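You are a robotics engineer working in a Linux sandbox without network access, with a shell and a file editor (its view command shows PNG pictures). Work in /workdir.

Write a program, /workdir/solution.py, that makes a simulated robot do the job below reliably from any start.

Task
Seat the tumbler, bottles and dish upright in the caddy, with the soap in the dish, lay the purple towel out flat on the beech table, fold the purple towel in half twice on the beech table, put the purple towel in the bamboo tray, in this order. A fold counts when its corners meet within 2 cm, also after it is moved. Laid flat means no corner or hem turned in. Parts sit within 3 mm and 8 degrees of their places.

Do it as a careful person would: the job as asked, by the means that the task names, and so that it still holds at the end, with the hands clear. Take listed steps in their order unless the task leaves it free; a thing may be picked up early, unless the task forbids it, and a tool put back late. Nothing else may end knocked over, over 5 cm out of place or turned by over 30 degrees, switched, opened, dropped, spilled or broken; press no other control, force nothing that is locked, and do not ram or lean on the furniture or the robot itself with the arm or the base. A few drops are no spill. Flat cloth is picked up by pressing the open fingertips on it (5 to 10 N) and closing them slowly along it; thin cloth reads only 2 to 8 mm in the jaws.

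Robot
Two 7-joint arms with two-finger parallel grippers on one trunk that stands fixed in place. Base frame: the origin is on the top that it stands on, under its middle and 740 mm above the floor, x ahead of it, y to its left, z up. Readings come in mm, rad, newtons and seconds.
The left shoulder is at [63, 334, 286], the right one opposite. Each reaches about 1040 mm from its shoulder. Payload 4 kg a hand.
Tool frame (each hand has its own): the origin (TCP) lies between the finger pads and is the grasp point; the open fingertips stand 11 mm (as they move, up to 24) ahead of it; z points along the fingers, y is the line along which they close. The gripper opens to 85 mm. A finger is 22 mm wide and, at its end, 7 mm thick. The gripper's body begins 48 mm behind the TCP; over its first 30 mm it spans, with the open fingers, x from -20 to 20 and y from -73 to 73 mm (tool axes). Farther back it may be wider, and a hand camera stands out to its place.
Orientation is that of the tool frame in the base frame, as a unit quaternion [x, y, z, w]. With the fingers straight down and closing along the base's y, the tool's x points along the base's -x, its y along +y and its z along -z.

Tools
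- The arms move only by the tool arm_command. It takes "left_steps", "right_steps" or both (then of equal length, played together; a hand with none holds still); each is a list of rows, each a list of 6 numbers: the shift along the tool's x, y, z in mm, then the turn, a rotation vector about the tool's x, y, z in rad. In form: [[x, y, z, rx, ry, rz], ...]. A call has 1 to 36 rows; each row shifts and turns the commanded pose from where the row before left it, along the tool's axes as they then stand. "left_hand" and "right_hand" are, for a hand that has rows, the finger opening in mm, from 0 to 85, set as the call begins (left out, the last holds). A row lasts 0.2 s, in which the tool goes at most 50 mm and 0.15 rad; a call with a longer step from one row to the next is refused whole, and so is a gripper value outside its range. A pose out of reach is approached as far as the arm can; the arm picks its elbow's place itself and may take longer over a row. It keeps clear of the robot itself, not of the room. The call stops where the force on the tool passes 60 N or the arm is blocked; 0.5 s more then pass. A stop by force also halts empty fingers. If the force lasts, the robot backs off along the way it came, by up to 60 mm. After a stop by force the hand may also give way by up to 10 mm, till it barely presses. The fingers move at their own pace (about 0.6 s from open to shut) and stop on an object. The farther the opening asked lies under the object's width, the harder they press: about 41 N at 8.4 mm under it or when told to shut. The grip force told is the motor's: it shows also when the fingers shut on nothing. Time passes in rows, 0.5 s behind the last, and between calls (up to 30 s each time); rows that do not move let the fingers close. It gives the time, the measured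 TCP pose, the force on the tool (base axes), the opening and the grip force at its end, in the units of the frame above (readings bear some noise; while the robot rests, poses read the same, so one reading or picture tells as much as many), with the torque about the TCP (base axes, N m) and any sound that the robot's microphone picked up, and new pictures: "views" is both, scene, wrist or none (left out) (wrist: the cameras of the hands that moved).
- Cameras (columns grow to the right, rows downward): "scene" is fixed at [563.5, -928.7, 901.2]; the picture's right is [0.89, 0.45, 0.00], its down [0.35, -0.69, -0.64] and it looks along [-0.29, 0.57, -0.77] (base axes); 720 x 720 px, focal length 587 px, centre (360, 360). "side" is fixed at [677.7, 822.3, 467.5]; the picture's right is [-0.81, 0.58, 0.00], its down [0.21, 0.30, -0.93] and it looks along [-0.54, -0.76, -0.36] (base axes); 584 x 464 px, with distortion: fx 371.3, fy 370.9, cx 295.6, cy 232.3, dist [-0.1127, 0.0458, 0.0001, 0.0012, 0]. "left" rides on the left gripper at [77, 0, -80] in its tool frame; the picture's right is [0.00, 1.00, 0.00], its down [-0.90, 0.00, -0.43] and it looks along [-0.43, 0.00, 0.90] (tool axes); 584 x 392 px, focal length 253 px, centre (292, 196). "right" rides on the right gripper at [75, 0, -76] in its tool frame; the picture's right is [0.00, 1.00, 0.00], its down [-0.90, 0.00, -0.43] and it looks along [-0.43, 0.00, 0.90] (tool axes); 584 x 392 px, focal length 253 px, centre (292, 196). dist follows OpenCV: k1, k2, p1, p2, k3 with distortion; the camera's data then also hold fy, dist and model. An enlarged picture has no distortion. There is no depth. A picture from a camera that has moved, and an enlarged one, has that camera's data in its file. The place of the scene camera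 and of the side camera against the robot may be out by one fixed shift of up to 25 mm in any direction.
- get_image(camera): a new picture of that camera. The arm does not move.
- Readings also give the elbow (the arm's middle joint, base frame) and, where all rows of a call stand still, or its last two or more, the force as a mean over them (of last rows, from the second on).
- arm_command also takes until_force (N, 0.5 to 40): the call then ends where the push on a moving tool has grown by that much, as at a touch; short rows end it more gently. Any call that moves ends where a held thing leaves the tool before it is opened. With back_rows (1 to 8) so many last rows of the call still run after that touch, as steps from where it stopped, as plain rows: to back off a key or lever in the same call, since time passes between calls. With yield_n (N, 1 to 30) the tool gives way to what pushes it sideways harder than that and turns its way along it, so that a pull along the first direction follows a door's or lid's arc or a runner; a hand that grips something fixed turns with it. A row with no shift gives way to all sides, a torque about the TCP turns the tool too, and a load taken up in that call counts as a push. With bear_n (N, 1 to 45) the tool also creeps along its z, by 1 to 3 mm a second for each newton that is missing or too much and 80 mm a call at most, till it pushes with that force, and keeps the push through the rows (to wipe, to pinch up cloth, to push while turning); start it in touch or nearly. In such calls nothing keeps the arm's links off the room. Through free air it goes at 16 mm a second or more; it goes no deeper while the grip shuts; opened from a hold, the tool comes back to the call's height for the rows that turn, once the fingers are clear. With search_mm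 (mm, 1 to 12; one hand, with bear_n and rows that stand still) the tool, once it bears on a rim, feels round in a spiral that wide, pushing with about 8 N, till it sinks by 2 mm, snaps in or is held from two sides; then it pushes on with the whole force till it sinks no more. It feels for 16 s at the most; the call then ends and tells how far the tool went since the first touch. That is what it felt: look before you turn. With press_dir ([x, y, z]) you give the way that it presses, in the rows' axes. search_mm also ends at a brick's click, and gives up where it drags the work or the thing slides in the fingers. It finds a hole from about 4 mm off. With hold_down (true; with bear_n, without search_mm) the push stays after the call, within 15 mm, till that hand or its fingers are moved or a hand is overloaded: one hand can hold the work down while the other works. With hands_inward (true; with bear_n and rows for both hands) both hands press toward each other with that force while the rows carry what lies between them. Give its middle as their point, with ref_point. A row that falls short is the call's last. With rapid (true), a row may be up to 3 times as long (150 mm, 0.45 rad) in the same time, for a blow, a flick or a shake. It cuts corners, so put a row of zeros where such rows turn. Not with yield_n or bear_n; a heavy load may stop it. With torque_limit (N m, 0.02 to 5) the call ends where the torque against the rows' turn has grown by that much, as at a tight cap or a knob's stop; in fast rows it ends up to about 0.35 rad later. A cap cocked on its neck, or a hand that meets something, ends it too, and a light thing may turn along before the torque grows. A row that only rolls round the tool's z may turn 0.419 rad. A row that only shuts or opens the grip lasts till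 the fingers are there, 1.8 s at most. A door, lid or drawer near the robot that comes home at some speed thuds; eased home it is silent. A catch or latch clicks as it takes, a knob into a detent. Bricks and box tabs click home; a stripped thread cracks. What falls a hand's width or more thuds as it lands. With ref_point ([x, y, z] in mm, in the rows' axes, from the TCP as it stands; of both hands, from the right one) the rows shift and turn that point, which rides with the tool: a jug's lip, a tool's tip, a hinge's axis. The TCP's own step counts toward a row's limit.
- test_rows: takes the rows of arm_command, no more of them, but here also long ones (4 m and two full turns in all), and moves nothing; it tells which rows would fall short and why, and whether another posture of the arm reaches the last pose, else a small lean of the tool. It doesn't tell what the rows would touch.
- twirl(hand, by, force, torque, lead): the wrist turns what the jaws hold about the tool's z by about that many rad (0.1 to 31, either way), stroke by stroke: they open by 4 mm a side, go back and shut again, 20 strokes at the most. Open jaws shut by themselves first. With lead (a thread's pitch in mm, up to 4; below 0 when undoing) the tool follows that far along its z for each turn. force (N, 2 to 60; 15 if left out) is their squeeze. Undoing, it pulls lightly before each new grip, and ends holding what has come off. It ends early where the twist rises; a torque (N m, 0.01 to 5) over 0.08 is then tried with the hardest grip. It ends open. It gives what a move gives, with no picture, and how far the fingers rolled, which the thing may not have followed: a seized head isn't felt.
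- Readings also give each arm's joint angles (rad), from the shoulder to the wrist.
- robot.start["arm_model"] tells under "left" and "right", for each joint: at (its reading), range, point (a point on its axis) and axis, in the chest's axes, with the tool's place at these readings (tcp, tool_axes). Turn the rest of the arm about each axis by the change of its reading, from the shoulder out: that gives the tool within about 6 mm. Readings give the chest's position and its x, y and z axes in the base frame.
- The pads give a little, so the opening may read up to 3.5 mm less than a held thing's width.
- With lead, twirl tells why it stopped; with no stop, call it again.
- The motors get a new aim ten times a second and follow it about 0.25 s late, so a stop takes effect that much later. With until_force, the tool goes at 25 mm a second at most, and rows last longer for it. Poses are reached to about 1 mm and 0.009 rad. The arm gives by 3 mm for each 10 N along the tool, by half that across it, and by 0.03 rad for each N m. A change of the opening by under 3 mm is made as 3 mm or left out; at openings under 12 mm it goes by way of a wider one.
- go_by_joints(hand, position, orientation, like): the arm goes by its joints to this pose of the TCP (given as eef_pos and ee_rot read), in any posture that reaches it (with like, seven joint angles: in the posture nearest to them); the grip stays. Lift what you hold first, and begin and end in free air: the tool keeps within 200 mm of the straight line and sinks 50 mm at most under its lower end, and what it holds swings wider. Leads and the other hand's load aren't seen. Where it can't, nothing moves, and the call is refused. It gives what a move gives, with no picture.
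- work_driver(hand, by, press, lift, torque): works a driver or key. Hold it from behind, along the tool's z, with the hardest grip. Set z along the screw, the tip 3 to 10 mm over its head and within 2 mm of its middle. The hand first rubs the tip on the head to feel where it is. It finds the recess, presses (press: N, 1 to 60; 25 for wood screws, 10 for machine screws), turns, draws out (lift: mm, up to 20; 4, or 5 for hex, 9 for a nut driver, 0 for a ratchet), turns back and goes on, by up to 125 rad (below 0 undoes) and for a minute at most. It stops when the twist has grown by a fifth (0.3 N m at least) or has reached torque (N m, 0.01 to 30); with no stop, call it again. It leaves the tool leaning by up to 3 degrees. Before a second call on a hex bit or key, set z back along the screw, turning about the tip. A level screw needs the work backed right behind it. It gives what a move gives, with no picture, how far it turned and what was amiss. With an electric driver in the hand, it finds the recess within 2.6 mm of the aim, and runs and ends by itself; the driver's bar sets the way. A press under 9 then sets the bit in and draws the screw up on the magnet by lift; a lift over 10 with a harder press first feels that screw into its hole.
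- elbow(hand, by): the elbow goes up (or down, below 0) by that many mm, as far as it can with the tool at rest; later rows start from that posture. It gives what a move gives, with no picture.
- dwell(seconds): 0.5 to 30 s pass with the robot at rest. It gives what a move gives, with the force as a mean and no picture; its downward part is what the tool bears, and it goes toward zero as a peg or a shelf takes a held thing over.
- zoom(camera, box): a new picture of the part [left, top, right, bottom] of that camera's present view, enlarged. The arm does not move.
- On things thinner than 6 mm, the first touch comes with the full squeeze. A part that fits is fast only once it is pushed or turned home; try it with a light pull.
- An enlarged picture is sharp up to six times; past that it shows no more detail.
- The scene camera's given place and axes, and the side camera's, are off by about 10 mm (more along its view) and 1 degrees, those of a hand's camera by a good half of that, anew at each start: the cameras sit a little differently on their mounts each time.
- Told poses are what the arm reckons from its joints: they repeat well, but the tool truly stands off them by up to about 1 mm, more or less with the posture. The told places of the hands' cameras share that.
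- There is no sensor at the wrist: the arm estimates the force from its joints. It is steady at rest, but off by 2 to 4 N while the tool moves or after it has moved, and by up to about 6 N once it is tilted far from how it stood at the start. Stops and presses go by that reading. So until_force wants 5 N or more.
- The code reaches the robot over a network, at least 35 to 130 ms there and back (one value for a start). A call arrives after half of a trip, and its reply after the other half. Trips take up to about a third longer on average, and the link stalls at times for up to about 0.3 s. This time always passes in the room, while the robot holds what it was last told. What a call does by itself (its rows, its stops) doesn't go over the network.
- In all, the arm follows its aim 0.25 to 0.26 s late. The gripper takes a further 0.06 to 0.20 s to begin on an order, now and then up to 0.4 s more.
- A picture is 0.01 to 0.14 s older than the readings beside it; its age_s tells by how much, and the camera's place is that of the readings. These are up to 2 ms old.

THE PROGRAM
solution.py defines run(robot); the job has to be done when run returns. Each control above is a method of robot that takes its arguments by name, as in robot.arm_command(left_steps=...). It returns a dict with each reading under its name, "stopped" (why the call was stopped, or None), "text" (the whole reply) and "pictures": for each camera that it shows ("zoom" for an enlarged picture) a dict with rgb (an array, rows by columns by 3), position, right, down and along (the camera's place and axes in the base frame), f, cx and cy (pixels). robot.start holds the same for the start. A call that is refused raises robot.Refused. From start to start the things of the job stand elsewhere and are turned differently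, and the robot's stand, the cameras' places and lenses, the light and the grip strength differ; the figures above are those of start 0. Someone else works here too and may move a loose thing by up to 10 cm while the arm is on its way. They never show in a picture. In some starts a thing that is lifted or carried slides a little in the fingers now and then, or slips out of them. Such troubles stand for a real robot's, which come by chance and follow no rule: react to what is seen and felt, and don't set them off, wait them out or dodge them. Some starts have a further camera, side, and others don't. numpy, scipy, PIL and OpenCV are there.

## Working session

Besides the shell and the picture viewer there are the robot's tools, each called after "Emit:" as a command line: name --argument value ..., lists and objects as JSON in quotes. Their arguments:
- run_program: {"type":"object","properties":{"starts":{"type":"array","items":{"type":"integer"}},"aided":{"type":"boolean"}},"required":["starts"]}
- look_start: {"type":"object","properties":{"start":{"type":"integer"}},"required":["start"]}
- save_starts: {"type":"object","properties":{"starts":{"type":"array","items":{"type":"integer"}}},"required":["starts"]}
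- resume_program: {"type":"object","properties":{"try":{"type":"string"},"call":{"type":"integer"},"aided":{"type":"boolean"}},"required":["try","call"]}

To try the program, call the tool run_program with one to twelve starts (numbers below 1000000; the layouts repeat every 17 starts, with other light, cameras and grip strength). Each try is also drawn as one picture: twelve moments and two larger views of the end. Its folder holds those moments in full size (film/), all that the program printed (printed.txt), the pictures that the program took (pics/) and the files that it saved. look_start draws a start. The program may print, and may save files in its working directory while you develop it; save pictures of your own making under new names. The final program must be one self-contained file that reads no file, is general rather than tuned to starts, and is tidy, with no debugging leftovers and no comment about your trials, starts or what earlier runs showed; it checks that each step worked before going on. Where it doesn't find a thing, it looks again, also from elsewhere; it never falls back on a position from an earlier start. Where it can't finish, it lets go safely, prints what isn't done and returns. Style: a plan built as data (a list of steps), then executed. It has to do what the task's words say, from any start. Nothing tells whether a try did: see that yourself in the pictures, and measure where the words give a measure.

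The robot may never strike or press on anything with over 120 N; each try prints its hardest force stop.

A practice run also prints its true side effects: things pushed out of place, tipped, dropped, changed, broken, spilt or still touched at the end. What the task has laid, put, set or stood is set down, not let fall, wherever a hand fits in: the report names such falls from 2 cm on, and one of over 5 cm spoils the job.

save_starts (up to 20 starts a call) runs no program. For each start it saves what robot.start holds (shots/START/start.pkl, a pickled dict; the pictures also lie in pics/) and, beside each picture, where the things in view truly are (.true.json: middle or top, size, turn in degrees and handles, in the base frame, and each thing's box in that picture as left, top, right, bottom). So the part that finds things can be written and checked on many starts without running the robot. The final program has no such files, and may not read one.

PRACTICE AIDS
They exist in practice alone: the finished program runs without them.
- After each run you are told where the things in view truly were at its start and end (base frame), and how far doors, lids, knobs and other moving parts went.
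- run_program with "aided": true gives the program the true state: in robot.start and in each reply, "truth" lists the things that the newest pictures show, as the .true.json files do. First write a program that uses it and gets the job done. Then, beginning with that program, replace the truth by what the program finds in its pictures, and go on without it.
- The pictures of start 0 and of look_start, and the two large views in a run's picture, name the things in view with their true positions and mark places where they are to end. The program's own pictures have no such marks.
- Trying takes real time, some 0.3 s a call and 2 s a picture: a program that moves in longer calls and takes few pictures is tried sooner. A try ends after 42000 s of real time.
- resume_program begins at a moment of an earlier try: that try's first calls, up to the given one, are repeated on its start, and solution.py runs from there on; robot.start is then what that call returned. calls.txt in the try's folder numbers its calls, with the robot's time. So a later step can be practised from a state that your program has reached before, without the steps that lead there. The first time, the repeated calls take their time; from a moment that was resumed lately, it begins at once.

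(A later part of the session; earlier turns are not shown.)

```bash
cd /workdir; cat dev/p2a_see.py
```

```text
# ---------------------------------------------------------------- seeing the caddy and its parts

def loop(size, corner, height, at=(0., 0.)):
    """Points round a level rectangle with rounded corners."""
    ways = direction(np.arange(3.75, 360, 7.5)).T
    return lifted(np.sign(ways) * (np.divide(size, 2) - corner) + corner * ways + at, height)


def ring(diameter, height, at=(0., 0.)):
    return loop((diameter, diameter), diameter / 2, height, at)


# A convex piece of a thing. Its tint weighs the logarithms of red, green and blue against the table's and is at
# least `least` on the piece. A piece with a `ridge` is a bright rim that wide, and not a filled shape.
Piece = namedtuple('Piece', 'points tint least ridge', defaults=[0.])
# A kind of thing, with the origin in the middle of its foot.
Kind = namedtuple('Kind', 'name size corner pieces')

WHITENESS, BRIGHTNESS = (-0.25, 0, 1), (0.5, 0.5, 0)
SMALL_RINGS, BIG_RING, DISH_SEAT = [(-25.6, 16.), (10.4, -16.), (46.4, 16.)], (105.2, 0.), (-94.2, 0.)
PLATE, DISH_FLOOR = 12., 5.

CADDY = Kind('caddy', (290, 74, 32), 2, [
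    Piece(ring(59.8, 30, BIG_RING), BRIGHTNESS, -0.7, 3.),
    *[Piece(ring(35.5, 32, at), BRIGHTNESS, -0.7, 3.) for at in SMALL_RINGS],
    Piece(loop((81.8, 59.9), 0.5, 22, DISH_SEAT), BRIGHTNESS, -0.7, 3.5)])
TRAY = Kind('tray', (300, 200, 35), 2, [Piece(loop((294, 194), 3, 35), BRIGHTNESS, -0.7, 5.)])
MOUTH = Piece(ring(48, 87), (0, -0.6, -0.4), 0.3)
TUMBLER = Kind('tumbler', (54, 54, 88), 27, [
    Piece(np.vstack([ring(51, 0), ring(54, 2), ring(54, 86.5)]), (-1, 0.6, 0.4), 0.2), MOUTH])
BOTTLE = Kind('bottle', (30, 30, 82), 15, [
    Piece(np.vstack([ring(26, 0), ring(30, 2), ring(30, 61), ring(23, 66)]), (1.2, -0.5, -0.6), 0.25),
    Piece(np.vstack([ring(20, 66), ring(20, 82)]), WHITENESS, 0.05)])
DISH = Kind('dish', (76, 54, 18), 8, [
    Piece(np.vstack([loop((76, 54), 8, 17), loop((74, 52), 7, 18)]), WHITENESS, 0.15)])
SOAP = Kind('soap', (58, 38, 28), 4, [
    Piece(np.vstack([loop((58 - 2 * inset, 38 - 2 * inset), 4.1 - inset, z)
                     for inset, z in ((4, 0), (1.2, 1.2), (0, 4), (0, 24), (1.2, 26.8), (4, 28))]), (1, -1.7, 0.8), 0.14)])


class Thing(namedtuple('Thing', 'kind position axes sunk', defaults=[-1.])):
    """A thing of some kind where it is; up to the height `sunk` it is hidden in a seat."""

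    def place(self, points):
        return self.position + np.asarray(points, float) @ self.axes.T

    @property
    def seated(self):
        return self.sunk > 0

    @property
    def points(self):
        return self.place(np.vstack([piece.points for piece in self.kind.pieces]))

    @property
    def showing(self):
        points = np.vstack([piece.points for piece in self.kind.pieces])
        return self.place(np.maximum(points, (-np.inf, -np.inf, self.sunk)))

    @property
    def middle(self):
        return self.place((0, 0, self.kind.size[2] / 2))

    @property
    def tilt(self):
        return np.degrees(np.arccos(np.clip(self.axes[2, 2], -1, 1)))

    @property
    def stance(self):
        """0 for a thing that stands, 1 for one that lies on its side and 2 for one on its head."""
        return int(self.tilt > 50) + int(self.tilt > 130)

    def moved(self, shift, rotation, pivot):
        return self._replace(position=pivot + shift + rotation @ (self.position - pivot), axes=rotation @ self.axes)

    def carried(self, before, after):
        """Where the thing is once what carries it, a tool's pose or another thing, has gone from one place to another."""
        return self.moved(after.position - before.position, after.axes @ before.axes.T, before.position)

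    def same(self, other):
        return other.kind is self.kind and length(other.middle - self.middle) < 28

    def distance(self, points):
        """How far points lie from the upright prism that holds the thing."""
        local = np.abs((points - self.middle) @ self.axes) - np.divide(self.kind.size, 2)
        aside = length(np.maximum(local[..., :2] + self.kind.corner, 0)) - self.kind.corner
        return np.hypot(np.maximum(aside, 0), np.maximum(local[..., 2], 0))


def resting(kind, spot, yaw, along, up):
    """A thing on a level spot, with one of its own axes pointing the way of `yaw` and another up."""
    axes = turn((0, 0, yaw)) @ np.array([along, np.cross(up, along), up])
    return Thing(kind, spot + np.abs(up) @ kind.size / 2 * UP - kind.size[2] / 2 * axes[:, 2], axes)


def contour(view, thing, piece, count=64):
    """Points of a piece, in the thing's frame, that lie on its outline in a view, and the outward normals there."""
    pixels = view.pixel(thing.place(piece.points))
    order = cv2.convexHull(pixels.astype(np.float32), returnPoints=False)[:, 0]
    order = np.r_[order, order[0]]
    sides = np.diff(pixels[order], axis=0)
    arc = np.r_[0, np.cumsum(length(sides))]
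    spots = (np.arange(count) + 0.5) / count * arc[-1]
    points = np.column_stack([np.interp(spots, arc, column) for column in piece.points[order].T])
    return points, -across(unit(sides[np.searchsorted(arc, spots) - 1]))


def find_edges(view, thing, piece, reach):
    """Looks for a piece's outline within `reach` mm. Returns the points in view, their normals (over the error to be
    expected), the pixels where they show, and whether they do."""
    points, normals = contour(view, thing, piece)
    pixels = view.pixel(thing.place(points))
    facing = piece is not MOUTH or unit(view.origin - thing.place(points[0])) @ thing.axes[:, 2] > 0.15
    shown = view.clear(pixels) & (points[:, 2] > thing.sunk) & facing
    points, normals, pixels = points[shown], normals[shown], pixels[shown]
    scale = view.focal / length(thing.place(piece.points.mean(axis=0)) - view.origin)
    offsets = np.linspace(-1, 1, 25) * reach * scale
    width = max(1.3, offsets[1] - offsets[0], piece.ridge * scale)
    image = view.tinted(piece.tint)

    def profile(shift):
        return sample(image, pixels[:, None] + (offsets + shift)[:, None] * normals[:, None])

    if piece.ridge:
        inside = np.mean([profile(shift * width) for shift in (-0.35, -0.12, 0.12, 0.35)], axis=0)
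        outside = [profile(shift * width) for shift in (-1, 1)]
        contrast = np.where(inside > np.max(outside, axis=0) - 0.08, inside - np.mean(outside, axis=0), 0)
    else:
        inside = profile(-width)
        contrast = inside - profile(width)
    contrast = np.where(inside > piece.least, contrast, 0)
    best = np.argmax(contrast * np.exp(-np.linspace(-0.7, 0.7, 25) ** 2), axis=1)
    peak = contrast[np.arange(len(best)), best]
    near = np.abs(offsets - offsets[best, None]) < 1.5 * width
    weights = np.maximum(contrast - 0.6 * peak[:, None], 0) * near + 1e-9 * near
    found = pixels + (weights @ offsets / weights.sum(axis=1))[:, None] * normals
    return points, normals / (0.3 + 0.3 * scale), found, (peak > 0.1) & (best > 0) & (best < 24)


def fit(thing, views, doubt=(10, 10, 10, 10, 10, 15), reaches=(8, 5, 3, 2), parts=()):
    """Moves a thing till its edges lie on those in the views. Returns it and the share of its edges that then do.

    `doubt` tells how far it may well be shifted and turned; six further doubts let the views' camera shift and turn
    on its mount as well. The `parts` may hide it, and those that are seated move with it.
    """
    fix, movers = views[0].fix, [thing] + [part for part in parts if part.seated]

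    def changed(change):
        amounts = change * doubt
        for view in views if len(doubt) > 6 else ():
            view.refit(fix + amounts[6:])
        return [mover.moved(thing.axes @ amounts[:3], turn(thing.axes @ amounts[3:6]), thing.middle) for mover in movers]

    def misses(change):
        trials = changed(change)
        return np.concatenate([np.sum((view.pixel(trials[index].place(points)) - found) * normals, axis=1)
                               for view, index, (points, normals, found, _) in edges])

    change, steps = np.zeros(len(doubt)), np.eye(len(doubt))
    for reach in reaches:
        trials = changed(change)
        screens = [part.showing for part in trials[1:] + [part for part in parts if not part.seated]]
        edges = [(view, index, find_edges(view if index else view.without(screens), trial, piece, reach))
                 for view in views for index, trial in enumerate(trials) for piece in trial.kind.pieces]
        valid = np.concatenate([edge[3] for *_, edge in edges])
        if valid.sum() < 20:
            return changed(0 * change)[0], 0.
        trust = np.concatenate([np.where(edge[3], 0.05 if index else 0.15, 0) for _, index, edge in edges])
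        for spread in (reach, reach / 2, reach / 2):
            errors = misses(change)
            slopes = np.column_stack([(misses(change + 0.01 * step) - errors) / 0.01 for step in steps])
            weighted = slopes.T * (trust / (1 + (errors / spread) ** 2) ** 2)
            change -= np.linalg.solve(weighted @ slopes + steps, weighted @ errors + change)
    return changed(change)[0], np.mean(valid & (np.abs(misses(change)) < 2))


def colours(view):
    """Which pixels have the colour of each kind of part."""
    red, green, blue = (view.tinted(tint) for tint in np.eye(3))
    teal = green - red > 0.5
    pink = (red + blue - 2 * green > 0.17) & (red > -0.32) & (np.abs(blue - red - 0.13) < 0.21)
    white = (blue > 0.08) & (blue - red > 0.2) & ~teal
    orange = 2.3 * red - green - blue > 0.6
    filled = {name: ndimage.binary_fill_holes(ndimage.binary_closing(mask, iterations=2))
              for name, mask in ((TUMBLER.name, teal), (DISH.name, white), (BOTTLE.name, white | orange))}
    return filled | {SOAP.name: ndimage.binary_closing(pink, iterations=2)}


TABLE_GRID = np.stack(np.meshgrid(np.arange(-100., 600, 2), np.arange(-850., 500, 2)), axis=-1)


def patches(views, masks, height, least):
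    """The middles and long ways of the patches at a height that fall within the mask in each view that shows them."""
    pixels = [view.pixel(lifted(TABLE_GRID, height)) for view in views]
    shown = np.array([view.clear(p) for view, p in zip(views, pixels)])
    within = np.array([cv2.remap(mask.astype(np.uint8), p.astype(np.float32), None, cv2.INTER_NEAREST) > 0
                       for mask, p in zip(masks, pixels)])
    labels, _ = ndimage.label((shown.sum(axis=0) > 1) & np.all(within | ~shown, axis=0))
    for label in np.flatnonzero(4 * np.bincount(labels.ravel())[1:] > least) + 1:
        points = TABLE_GRID[labels == label]
        middle, sizes, angle = cv2.minAreaRect(points.astype(np.float32))
        if max(sizes) < 130:
            yield np.array(middle), angle + 90 * (sizes[1] > sizes[0])


# How the parts may rest: the kind, which of its axes lie along its outline and point up, the height of the face that
# shows from above, and that face's least area.
RESTS = [(TUMBLER, X, UP, 94, 900), (TUMBLER, X, -UP, 94, 900), (TUMBLER, UP, X, 35, 2000), (TUMBLER, -UP, X, 35, 2000),
         (BOTTLE, X, UP, 89, 80), (BOTTLE, UP, X, 20, 1000), (BOTTLE, -UP, X, 20, 1000), (DISH, X, UP, 24, 2200),
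         (SOAP, X, UP, 33, 1000), (SOAP, X, Y, 43, 800), (SOAP, Y, X, 63, 500)]


def right_way_round(part, views):
    """The tumbler with its mouth at the darker end; an end that no view shows counts as middling dark."""
    def darkness(tumbler):
        end = tumbler.place(ring(30, TUMBLER.size[2]))
        shades = [np.median(sample(view.tinted(MOUTH.tint), view.pixel(end))) for view in views
                  if unit(view.origin - end[0]) @ tumbler.axes[:, 2] > 0.2 and view.clear(view.pixel(end)).all()]
        if DEBUG: DEBUG('dark', tumbler, np.round(shades, 2).tolist())
        return np.median(shades or [0.55])
    return max((part, part.moved(0, turn(180 * part.axes[:, 0]), part.middle)), key=darkness) if part.kind is TUMBLER else part


def find_parts(views, rises, kind=None):
    """The parts, or those of a kind, that the views show resting at these heights, each as it fits them best."""
    masks, found = [colours(view) for view in views], []
    for (sort, along, up, height, least), rise in product([rest for rest in RESTS if kind is None or rest[0] is kind], rises):
        for middle, yaw in patches(views, [mask[sort.name] for mask in masks], height + rise, least):
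            found.append(fit(resting(sort, np.r_[middle, rise + 4], yaw, along, up), views, reaches=(12, 8, 5, 3)))
    parts = []
    for part, share in sorted(found, key=lambda pair: -pair[1]):
        if DEBUG: DEBUG('found', part, share)
        taken = any(p.kind is part.kind and length(p.middle - part.middle) < 0.9 * part.kind.size[1] for p in parts)
        if share > 0.45 and abs(abs(part.tilt - 90) - 45) > 20 and not taken:
            parts.append(part)
    return [right_way_round(part, views) for part in parts]


def find_rims(kind, views, parts=()):
    """The caddy or tray as it fits the views best, and how well: its bright rims are sought in a plan of the views."""
    plans = []
    views = [view.without(part.showing for part in parts) for view in views]
    for view in views:
        pixels = view.pixel(lifted(TABLE_GRID, kind.size[2] + 3))
        plan = cv2.remap(view.tinted(BRIGHTNESS), pixels.astype(np.float32), None, cv2.INTER_LINEAR)
        ridges = cv2.GaussianBlur(plan, (0, 0), 0.7) - cv2.GaussianBlur(plan, (0, 0), 2.2)
        plans.append(np.clip(ridges, -0.06, 0.06) * view.clear(pixels, 10))
    plan, guesses = np.mean(plans, axis=0).astype(np.float32), []
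    for yaw in range(0, 360, 2):
        rims = np.zeros((181, 181), np.float32)
        for piece in kind.pieces[:4]:
            cv2.polylines(rims, [np.int32(8 * (piece.points @ turn((0, 0, yaw)).T + 180)[:, :2])], True, 1, shift=4)
        _, score, _, (column, row) = cv2.minMaxLoc(cv2.filter2D(plan, -1, rims / rims.sum()))
        guesses.append((score, yaw, *TABLE_GRID[row, column]))
    return max((fit(Thing(kind, np.array([x, y, 3.]), turn((0, 0, yaw))), views, (8, 8, 4, 4, 2, 4))
                for _, yaw, x, y in sorted(guesses)[-3:]), key=lambda pair: pair[1])
DEBUG = None
```

```bash
cd /workdir; cat dev/p2_caddy.py
```

```text
# ---------------------------------------------------------------- filling the caddy

COUNTS = ((TUMBLER, 1), (BOTTLE, 3), (DISH, 1), (SOAP, 1))
GRIP_HEIGHT = {TUMBLER.name: 52., BOTTLE.name: 42., DISH.name: 8.5, SOAP.name: 14.}     # of the fingertips over the foot
SEAT_DEPTH = {TUMBLER.name: 18., BOTTLE.name: 20., DISH.name: 10., SOAP.name: 13.}
SEAT_DOUBT = (3, 3, 5, 2, 2, 3)
FINGER_ROOM, SQUEEZE, LOOK_HEIGHT = 16., 6., 215.
# Angles between the tool and a part's axis, the best first, by the part's stance before and after it is moved.
PITCHES = {(0, 0): (0, 12, 22, 30, 38), (1, 0): (45, 54, 63, 72), (1, 1): (90, 78, 102, 66, 114, 54, 126, 45, 135),
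           (2, 1): (135, 126, 117, 144)}
SURVEY_SPOTS = [[(250, -395), (450, -395), (450, -585), (250, -585)],
                [(120, -600), (330, -680), (520, -500), (330, -450), (250, -200), (450, -200)]]

# A way to move a part: the width it is held across, the tool's poses where it takes it and where it sets it down,
# and how high over these it carries it: as low as it can.
Transfer = namedtuple('Transfer', 'cost part seat width pick place lifts')
LIFTS = sorted(product((30, 60, 90, 120, 170), (45, 75, 105, 155)), key=sum)


def fingers(opening):
    """Each finger as balls, in the tool's frame."""
    tip, half = finger_reach(opening), opening / 2
    return [np.vstack([*[balls((x, side * (half + 5), tip - 5), (x, side * (half + 8), -15), 5.5) for x in (-5.5, 5.5)],
                       balls((0, side * (half + 15), -20), (0, side * (32 + half / 2), -55), 14)]) for side in (-1, 1)]


def is_round(kind):
    return kind.size[0] == kind.size[1]


def is_on_edge(part):
    return abs(part.axes[2, 1]) > 0.7 and not is_round(part.kind)


def grip_widths(part, seats):
    """The widths that a part can be held across; the walls of the dish's seat leave only its long sides free."""
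    long, short, _ = part.kind.size
    walled = part.kind is DISH and any(thing.seated for thing in [part, *seats])
    return [long] if is_on_edge(part) else [short] if long == short or part.stance or walled else [short, long]


def grip_on(part, width, spin, pitch):
    """The tool's pose for holding a part across a width, spun about the part's axis and pitched away from it."""
    axes = turn((0, 0, spin + 90 * (width > part.kind.size[1]))) @ turn((0, pitch, 0)) @ TOOL_DOWN
    if part.stance:
        tip = 0.62 * part.kind.size[2] * UP + (12 - 11 * abs(axes[2, 2])) * axes[:, 2]
    else:
        tip = (GRIP_HEIGHT[part.kind.name] + 11 * abs(axes[2, 0])) * UP + 8 * is_round(part.kind) * axes[:, 2] * (1, 1, 0)
    return tip - finger_reach(width) * axes[:, 2], axes


def tool_at(thing, grip):
    return pose_of(thing.place(grip[0]), thing.axes @ grip[1])


def way_out(part):
    return UP if part.stance else part.axes[:, 2]


def misfit(part, seat):
    """The turn that sets a part as its seat wants it."""
    upright = Rotation.align_vectors([seat.axes[:, 2]], [part.axes[:, 2]])[0].as_matrix()
    twist = 0 if is_round(part.kind) else wrap(2 * bearing(upright @ part.axes[:, 0] @ seat.axes)) / 2
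    return turn(-twist * seat.axes[:, 2]) @ upright


def sits_in(part, seat):
    error = (part.middle - seat.middle) @ seat.axes
    angle = np.degrees(Rotation.from_matrix(misfit(part, seat)).magnitude())
    return length(error[:2]) < (2.6 if part.kind is SOAP else 6) and abs(error[2]) < 4 and angle < 7


class CaddyWork:
    """Finds the caddy and its parts with the right hand's camera, and seats the parts with that hand."""

    def __init__(self, arms):
        self.arms, self.caddy, self.parts, self.views = arms, None, [], []
        self.measured = False   # whether the caddy's place is known closely
        self.touched = False    # whether any part has been taken up yet
        self.way_back = None    # where the part in the jaws was taken
        self.outermost = 0.     # the y up to which there is known to be table

    # ---- looking

    def view_from(self, spot, height, yaw, points=None):
        inward = SHOULDER[RIGHT][:2] - spot
        self.go(self.arms.reachable(RIGHT, (*spot, height), yaw, lean=max(0, 320 - length(inward)) / 5 * unit(inward)))
        return self.arms.view(RIGHT, points)

    def nearest_first(self, spots):
        return min(spots, spots[::-1], key=lambda s: length(s[0] - self.arms.position(RIGHT)[:2]))

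    def look_at(self, points, heights=(LOOK_HEIGHT, LOOK_HEIGHT)):
        """Enlarged views of some points from either side."""
        middle = points.mean(axis=0)[:2]
        facing = heading(RIGHT, middle)
        middle = middle + max(0, 220 - length(middle - SHOULDER[RIGHT][:2])) * direction(facing)
        spots = self.nearest_first([middle + side * direction(facing + 90) for side in (-125, 125)])
        return [self.view_from(spot, height, facing + 180, points) for spot, height in zip(spots, heights)]

    def side_views(self):
        """Two views with the caddy lying across them."""
        middle, along = self.caddy.position[:2], unit(self.caddy.axes[:2, 0])
        along = along * np.sign(along @ (middle - SHOULDER[RIGHT][:2]))
        middle = middle + max(0, 270 - length(middle - SHOULDER[RIGHT][:2])) * along
        yaw = easier_yaw(RIGHT, middle, bearing(along) + 90)
        spots = self.nearest_first([middle - 35 * direction(yaw) + 45 * along, middle + 95 * direction(yaw) - 25 * along])
        return [self.view_from(spot, 240, yaw, self.caddy.place((0, 0, 55) + CUBE * (145, 37, 50))) for spot in spots]

    def go(self, pose, opening=None):
        """Moves the hand to a pose, over all that stands on the table."""
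        path = []
        if self.arms.position(RIGHT)[2] > LOOK_HEIGHT - 10 and not self.way_back:
            self.arms.straighten(RIGHT)
        for low in (p for p in (self.arms.pose(RIGHT), pose) if p.position[2] < LOOK_HEIGHT - 30):
            highs = [Pose(np.r_[low.position[:2], LOOK_HEIGHT - 15], low.yaw, share * low.lean) for share in (1, 0.75, 0.5, 0.25)]
            path.append(next((p for p in highs if reach_margin(RIGHT, p.position, p.axes) > -12), highs[0]))
        if opening is None and not self.way_back:
            opening = WIDE_OPEN
        self.arms.move({RIGHT: path + [pose]}, rest=1, openings={RIGHT: opening} if opening else None)

    def survey(self):
        """Finds the caddy, the parts that sit in it and the loose parts anew."""
        found = []
        for spots in SURVEY_SPOTS:
            self.views = []
            for spot in self.nearest_first(spots):
                self.go(self.arms.reachable(RIGHT, (*spot, 340), 90))
                self.views.append(self.arms.view(RIGHT))
            found += find_parts(self.views, (0, 18, 34) if self.touched else (0,))
            self.parts = self.pick_out(self.seated() + found)
            located = self.touched and self.inspect()
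            if not located:
                caddy, share = find_rims(CADDY, self.views, found)
                if share > 0.3:
                    self.take_caddy(caddy)
                    located = not self.touched or self.inspect()
            self.parts = self.pick_out(self.seated() + self.loose() + found)
            self.outermost = min([self.outermost] + [part.middle[1] for part in self.parts])
            NOTE('survey', self.caddy, located, *self.parts)
            if located and len(self.parts) == 6:
                return
        if not located:
            raise Trouble('the caddy was not found')

    @staticmethod
    def pick_out(found):
        """As many parts of each kind as there are to be, the first ones first, none of them twice."""
        parts = []
        for part in found:
            if not any(part.same(p) for p in parts):
                parts.append(part)
        return [part for kind, count in COUNTS for part in [p for p in parts if p.kind is kind][:count]]

    def inspect(self, drag=np.zeros(3)):
        """Finds the caddy again, which may have been dragged, and what sits in it. Returns whether it was there."""
        views = self.side_views()
        if not self.refit_caddy(views, (6, 6, 2, 3, 1.5, 3), [share * drag for share in (0, 0.5, 1)[:1 + int(length(drag))]]):
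            return False
        for index in range(6):
            seat = self.seats()[index]
            part, share = fit(seat, views, SEAT_DOUBT)
            part = right_way_round(part, views)
            NOTE('seat', part, share)
            expected = any(seat.same(p) for p in self.parts)
            self.parts = self.others(seat)
            if share > (0.3 if expected else 0.45):
                slack = (part.middle - seat.middle) @ seat.axes * (1, 1, 0) * (seat.kind is DISH)
                self.parts.append(seat._replace(position=seat.place(np.clip(slack, -1.2, 1.2))) if sits_in(part, seat)
                                  else part._replace(sunk=-1.))
        return True

    def measure_up(self):
        """Surveys the table, then refines the caddy's place and the camera's mount together from near and far."""
        self.arms.move({LEFT: self.arms.reachable(LEFT, (400, 300, 330), 180)})
        self.survey()
        views = list(self.views)
        for middle in (-60, 60):
            views += self.look_at(self.caddy.place((middle, 0, 25) + CUBE * (85, 37, 0)), (165, 250))
        for spin in (-80, 80):
            views.append(self.close_view(spin))
        self.caddy, share = fit(self.caddy, views, (5, 5, 4, 4, 2, 2, 3, 3, 3, 0.4, 0.4, 0.3), (5, 3, 2, 2), self.parts)
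        if share < 0.4:
            raise Trouble('the caddy is not where it was seen')
        self.arms.lenses[RIGHT].refit(views[0].fix)
        self.measured = True

    def is_measured(self):
        return self.measured and len(self.parts) == 6

    def has_seated(self, count):
        return len(self.seated()) >= count and not self.way_back

    def look_over(self):
        """Looks whether all the parts still sit in the caddy; once one is known not to, seats it again."""
        self.arms.obstacles = TRUNK_SHAPE
        if not self.has_seated(6):
            self.seat_next()
        elif not self.inspect():
            raise Trouble('the caddy is not where it was')

    def close_view(self, spin):
        spot = max((self.caddy.place((x, 0, 0))[:2] for x in (-60, 60)), key=lambda p: length(p - SHOULDER[RIGHT][:2]))
        yaw = heading(RIGHT, spot) + 180 + spin
        self.go(self.arms.reachable(RIGHT, (*(spot + 30 * direction(yaw)), 150), yaw))
        return self.arms.view(RIGHT, self.caddy.points)

    def take_caddy(self, caddy):
        self.parts = [part.carried(self.caddy, caddy) if part.seated else part for part in self.parts]
        self.caddy = caddy

    def refit_caddy(self, views, doubt, shifts=(0,)):
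        """Returns whether the views show the caddy near its known place, or that place with one of the shifts."""
        fits = []
        for shift in shifts:
            guess = self.caddy._replace(position=self.caddy.position + shift)
            parts = [part.carried(self.caddy, guess) if part.seated else part for part in self.parts]
            fits.append(fit(guess, views, doubt, (12, 8, 5, 3, 2)[doubt[0] < 5:], parts))
        caddy, share = max(fits, key=lambda pair: pair[1])
        NOTE('caddy', caddy, share)
        if share > 0.4:
            self.take_caddy(caddy)
        return share > 0.4

    def measure(self, part):
        """Takes a close look at a part that is to be moved."""
        if part.seated:
            return part
        views = self.look_at(part.middle + 55 * CUBE)
        fitted, share = fit(part, views)
        for rival in filter(part.same, find_parts(views, (0, 18), part.kind) if share < 0.75 and self.touched else ()):
            rival, its_share = fit(rival, views)
            if its_share > share + 0.1:
                fitted, share = rival, its_share
        fitted = right_way_round(fitted, views)
        if fitted.tilt < 3.5:
            level = Rotation.align_vectors([UP], [fitted.axes[:, 2]])[0].as_matrix()
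            fitted, share = fit(fitted.moved(0, level, fitted.middle), views, (3, 3, 3, 0, 0, 3), reaches=(3, 2))
        NOTE('part', fitted, share)
        if share < 0.4:
            raise Trouble(f'the {part.kind.name} is not where it was')
        self.parts = self.others(part) + [fitted]
        return fitted

    # ---- what goes where

    def seats(self):
        """Each part's place, as that part standing in it."""
        spots = [(TUMBLER, BIG_RING), *[(BOTTLE, at) for at in SMALL_RINGS], (DISH, DISH_SEAT)]
        seats = [Thing(kind, self.caddy.place((*at, PLATE)), self.caddy.axes, SEAT_DEPTH[kind.name] + 3) for kind, at in spots]
        dish = next((part for part in self.seated() if part.kind is DISH), seats[-1])
        return seats + [Thing(SOAP, dish.place(DISH_FLOOR * UP), dish.axes, SEAT_DEPTH[SOAP.name] + 3)]

    def seated(self):
        return [part for part in self.parts if part.seated]

    def loose(self):
        return [part for part in self.parts if not part.seated]

    def others(self, part):
        return [p for p in self.parts if not part.same(p)]

    def waiting(self):
        """The loose parts with a seat to go to, in the order that lets a hand lean over seats that are still empty."""
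        nearness = [length(self.caddy.place((*at, 0))[:2] - SHOULDER[RIGHT][:2]) for at in (BIG_RING, DISH_SEAT)]
        order = ['tumbler', 'bottle', 'dish', 'soap'] if nearness[0] < nearness[1] else ['dish', 'soap', 'bottle', 'tumbler']
        return sorted((part for part in self.loose() if self.free_seats(part)),
                      key=lambda p: (self.caddy.distance(p.position) > 6, order.index(p.kind.name), -p.stance, -p.position[1]))

    def free_seats(self, part):
        if part.kind is SOAP and not any(p.kind is DISH for p in self.seated()):
            return []
        return [seat for seat in self.seats() if seat.kind is part.kind and not any(seat.same(p) for p in self.others(part))]

    def resting_places(self, part):
        """Where a part could be stood, or a lying one laid another way round: the most open spots that are level."""
        others, size = self.others(part) + [self.caddy], part.kind.size
        spots = [np.array([x, y, 0.]) for x in range(300, 481, 45) for y in np.arange(self.outermost, -400, 35)]
        for spot in sorted(spots, key=lambda s: -min(p.distance(s + 20 * UP) for p in others))[:8]:
            shades = np.median([sample(view.tinted(BRIGHTNESS), view.pixel(spot + ring(size[0] + 30, 3)))
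                                for view in self.views], axis=0)
            for spin in (0, 90, 45, 135)[:1 if is_round(part.kind) else 4] if np.ptp(shades) < 0.5 else ():
                yield resting(part.kind, spot, heading(RIGHT, spot) + spin, X, UP)
            for yaw in range(0, 360, 45) if part.stance else ():
                yield resting(part.kind, spot, yaw, UP, Y if is_on_edge(part) else X)

    # ---- planning

    def room(self, pose, opening, things, load=None):
        """How far the hand, and any load, stay off some things and the table in a pose; below zero if it cannot be had."""
        axes, (elbow, wrist) = pose.axes, elbow_and_wrist(RIGHT, pose.position, pose.axes)
        if (reach_margin(RIGHT, pose.position, axes) < -12 or unit(wrist - elbow) @ axes[:, 2] > 0.95
                or max(abs(last_joint(RIGHT, pose)), abs(wrist_twist(RIGHT, pose.position, pose.yaw))) > 160):
            return -1.
        shape = np.vstack([*fingers(opening), HAND_BODY])
        shape[:, :3] = pose.position + shape[:, :3] @ axes.T
        gaps = [gap(shape, self.arms.obstacles) - 5, np.min((shape[:, 2] - shape[:, 3])[-len(HAND_BODY):]) - 10]
        shape = np.vstack([shape, balls(wrist, elbow, 46)])
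        if load:
            gaps.append(load.points[:, 2].min() - 12)
            shape = np.vstack([shape, np.pad(load.points[::4], ((0, 0), (0, 1)))])
        return min(gaps + [np.min(thing.distance(shape[:, :3]) - shape[:, 3]) for thing in things])

    def holds(self, part, width, pitch, thing, others):
        """The best tool poses, each with its cost, in which the open hand holds a part that rests as `thing` does."""
        beside = [p for p in others + [self.caddy] if p.kind not in (CADDY, DISH) or p.distance(thing.position) > 6]
        found = []
        for spin in range(0, 360, 15 if is_round(part.kind) and thing.stance != 1 else 180):
            pose, room = tool_at(thing, grip_on(part, width, spin, pitch)), 12.
            for rise in (0, 25, 60):
                if room > 0:
                    room = min(room, self.room(offset(pose, rise * way_out(thing)), min(width + FINGER_ROOM, WIDE_OPEN), beside))
            if room > 1.5:
                found.append((60 / room + abs(last_joint(RIGHT, pose)) / 20, pose))
        return sorted(found, key=lambda pair: pair[0])[:3]

    @staticmethod
    def carrying(transfer):
        """The tool's poses as it carries a part from over where it was to over its seat."""
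        ends = zip((transfer.pick, transfer.place), (transfer.part, transfer.seat), transfer.lifts)
        return between(RIGHT, *(offset(pose, lift * way_out(thing)) for pose, thing, lift in ends), 12)

    def plan(self, part, seats, others):
        """The best way to bring a part into one of the seats past the other parts, or None."""
        if not seats or part.stance and seats[0].seated and not is_round(part.kind):    # the fingers would meet the rim
            return None
        transfers = []
        pitches = PITCHES.get((part.stance, seats[0].stance), ())
        for width, pitch in product(grip_widths(part, seats), dict.fromkeys(size * sign for size in pitches for sign in (1, -1))):
            awkward = abs(abs(pitch) - pitches[0]) / 3 + (width - part.kind.size[1]) / 2
            if any(transfer.cost < 10 + awkward for transfer in transfers):
                continue
            picks = self.holds(part, width, pitch, part, others)
            for seat in seats if picks else ():
                transfers += [Transfer(cost + more + awkward, part, seat, width, pick, place, None)
                              for (cost, pick), (more, place) in product(picks, self.holds(part, width, pitch, seat, others))]
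        for transfer, margin, lifts in product(sorted(transfers, key=lambda t: t.cost), (13, 8), LIFTS):
            transfer = transfer._replace(lifts=lifts)
            if all(self.room(pose, transfer.width, others + [self.caddy], part.carried(transfer.pick, pose)) > margin
                   for pose in self.carrying(transfer)[1:-1]):
                return transfer
        return None

    def detour(self, part, seats, others):
        """A way to set a part down so that it can be seated from there, or at least stood up."""
        places = list(self.resting_places(part))
        for goals in (seats, [p for p in places if part.stance and not p.stance][:1]):
            ways = []
            for place in places:
                there = goals and self.plan(part, [place], others)
                onward = there and self.plan(place, goals, others)
                if onward:
                    ways.append(there._replace(cost=there.cost + 2 * onward.cost))
                    if ways[-1].cost < 65:
                        break
            if ways:
                return min(ways, key=lambda way: way.cost)
        return None

    def seat_is_open(self, part, others):
        """Whether the hand could hold the part in one of its seats with ease."""
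        standing = part._replace(axes=np.eye(3))
        return any(cost < 40 for seat in self.free_seats(part) for pitch in (0, 22, -22, 30, -30)
                   for cost, _ in self.holds(standing, part.kind.size[1], pitch, seat, others))

    def way_in(self, part, seats):
        """A transfer that seats a part or brings it a step nearer to that, and what carries it out."""
        transfer = self.plan(part, seats, self.others(part))
        return (transfer, self.insert) if transfer else (seats and self.detour(part, seats, self.others(part)), self.set_down)

    def way_off(self, part, first, crowded):
        """A transfer that takes a part away from a crowded spot where it hinders the first one, and what carries it out."""
        others = self.others(part)
        seats = [seat for seat in self.free_seats(part)
                 if not part.seated and self.seat_is_open(first, [p for p in others if not first.same(p)] + [seat])]
        transfer, finish = self.way_in(part, seats)
        if transfer:
            return transfer, finish
        places = [place for place in self.resting_places(part) if place.stance == min(part.stance, 1)
                  and length(place.middle - crowded) > length(part.middle - crowded) + 40]
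        return self.plan(part, places, others), self.set_down

    def next_move(self):
        """The next transfer on the way to seating the first part in the order, and what carries it out."""
        first = self.measure(self.waiting()[0])
        transfer, finish = self.way_in(first, self.free_seats(first))
        shut_in = not self.seat_is_open(first, self.others(first)) and self.seat_is_open(first, [])
        crowded = (self.free_seats(first)[0] if shut_in else first).middle
        for neighbour in sorted(self.others(first), key=lambda part: length(part.middle - crowded)):
            if not transfer and (not neighbour.seated or shut_in and is_round(neighbour.kind)):
                transfer, finish = self.way_off(self.measure(neighbour), first, crowded)
        NOTE('plan', transfer)
        if not transfer:
            raise Trouble(f'the hand finds no way to move the {first.kind.name}')
        return transfer, finish

    # ---- moving a part

    def seat_next(self):
        """Seats one more part; if the hand cannot get at that one, it moves it or its neighbours first."""
        count = len(self.seated())
        for _ in range(6):
            if not self.waiting():
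                raise Trouble('no loose part was found')
            transfer, finish = self.next_move()
            finish(transfer, self.pick(transfer))
            if len(self.seated()) > count:
                return
        raise Trouble('no further part went into a seat')

    def pick(self, transfer):
        """Takes hold of the part if it is still there. Returns where it is in the tool's frame."""
        arms, part, pick = self.arms, transfer.part, transfer.pick
        width, out = transfer.width, way_out(part)
        self.go(offset(pick, 55 * out), width + FINGER_ROOM)
        seen, share = fit(part, [self.hand_view(part.middle + 50 * CUBE)], (4, 4, 4, 2, 2, 3))
        NOTE('above', seen, share)
        if share < 0.35 or length(seen.middle - part.middle) > 5:
            raise Trouble(f'the {part.kind.name} has been moved')
        arms.move({RIGHT: [offset(pick, 12 * out), pick]}, step=5, until_force=9)
        if length(arms.position(RIGHT) - pick.position) > 7:
            raise Trouble(f'the fingers met something beside the {part.kind.name}')
        arms.grip({RIGHT: width - SQUEEZE})
        NOTE('grip', arms.opening(RIGHT), arms.state['right_grip_force'])
        self.parts = self.others(part)
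        self.way_back, self.touched = arms.pose(RIGHT), True
        self.check_grip(transfer)
        held = part.moved(-arms.position(RIGHT), arms.axes(RIGHT).T, arms.position(RIGHT))
        return held._replace(position=held.position - (0, held.middle[1], 0), sunk=-1.)

    def check_grip(self, transfer):
        if abs(self.arms.opening(RIGHT) - transfer.width) > 5 or self.arms.state['right_grip_force'] < 5:
            raise Trouble(f'the {transfer.part.kind.name} is not in the jaws')

    def hand_view(self, points):
        arms = self.arms
        shapes = [(finger[:, None, :3] + finger[:, None, 3:] * CUBE).reshape(-1, 3) for finger in fingers(arms.opening(RIGHT))]
        return arms.view(RIGHT, points).without(arms.position(RIGHT) + shape @ arms.axes(RIGHT).T for shape in shapes)

    def set_down(self, transfer, held):
        """Sets the held part down on the table."""
        arms = self.arms
        arms.move({RIGHT: self.carrying(transfer) + [offset(transfer.place, 25 * UP)]}, step=30, rest=1)
        self.check_grip(transfer)
        arms.move({RIGHT: [offset(transfer.place, rise * UP) for rise in (23, -5)]}, step=2, until_force=6)
        self.parts.append(transfer.seat._replace(position=transfer.seat.position + arms.position(RIGHT) - transfer.place.position))
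        self.let_go(transfer.width + FINGER_ROOM)

    def insert(self, transfer, held):
        """Lines the held part up with its seat by sight, and lowers it in."""
        arms, kind = self.arms, held.kind
        index = int(np.argmin([length(seat.middle - transfer.seat.middle) + 99 * (seat.kind is not kind) for seat in self.seats()]))
        depth = SEAT_DEPTH[kind.name]
        hover = offset(transfer.place, (depth + 16) * way_out(transfer.seat))
        arms.move({RIGHT: self.carrying(transfer) + [hover]}, step=30, rest=1)
        self.check_grip(transfer)
        part = held.moved(arms.position(RIGHT), arms.axes(RIGHT), np.zeros(3))
        views, doubt = [self.hand_view(self.caddy.points).without([part.points])], (2, 2, 0.5, 0.5, 0.3, 1)
        if kind is SOAP:    # the hand and the seated parts hide most of the caddy
            dish = next(p for p in self.seated() if p.kind is DISH)
            self.take_caddy(self.caddy.carried(dish, fit(dish, views, doubt)[0]))
        elif not self.refit_caddy(views, doubt):
            raise Trouble('the caddy is not where it was')
        seat = self.seats()[index]
        rotation, up = misfit(part, seat), seat.axes[:, 2]
        goal = pose_of(seat.position + rotation @ (arms.position(RIGHT) - part.position), rotation @ arms.axes(RIGHT))
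        goal = SPOIL(goal, up)
        arms.move({RIGHT: offset(goal, (depth + 8) * up)}, step=5, swing=4, rest=1)
        NOTE('entry', (arms.position(RIGHT) - goal.position) @ seat.axes, held.moved(arms.position(RIGHT), arms.axes(RIGHT), np.zeros(3)))
        arms.move({RIGHT: [offset(goal, rise * up) for rise in (depth + 5, 0)]}, step=2, until_force=6)
        NOTE('short', (arms.position(RIGHT) - goal.position) @ seat.axes)
        if (arms.position(RIGHT) - goal.position) @ up > 0.45 * depth:
            reply = arms.call('arm_command', right_steps=[[0.] * 6], bear_n=8, search_mm=6, press_dir=(-up @ arms.axes(RIGHT)).tolist())
            NOTE('searched', (arms.position(RIGHT) - goal.position) @ seat.axes, reply['text'][:330].replace('\n', ' '))
            if is_round(kind) and (arms.position(RIGHT) - goal.position) @ up > 0.5 * depth:
                arms.move({RIGHT: offset(goal, (depth + 16) * up)}, step=15)
                raise Trouble(f'the {kind.name} does not go into its seat')
        drag = (arms.position(RIGHT) - goal.position) * (1, 1, 0)
        self.let_go(transfer.width + FINGER_ROOM - 4, up)
        self.parts.append(seat)
        if not self.inspect(drag):
            raise Trouble('the caddy is not where it was')

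    def let_go(self, opening, up=UP):
        arms = self.arms
        arms.grip({RIGHT: opening})
        self.way_back = None
        arms.move({RIGHT: [offset(arms.pose(RIGHT), rise * up) for rise in (20, 60)]}, step=20)

    def recover(self):
        """Puts anything in the jaws back where it was taken, and surveys the table again."""
        arms, back = self.arms, self.way_back
        if back and arms.state['right_grip_force'] > 5:
            if length(arms.position(RIGHT) - back.position) > 10:
                self.go(offset(back, 35 * UP))
                arms.move({RIGHT: back}, step=3, until_force=7)
        if back:
            self.let_go(min(arms.opening(RIGHT) + FINGER_ROOM + SQUEEZE, WIDE_OPEN))
        arms.move({RIGHT: offset(arms.pose(RIGHT), max(0, 160 - arms.position(RIGHT)[2]) * UP)})
        self.survey()


def NOTE(*a): pass
def SPOIL(goal, up): return goal
```

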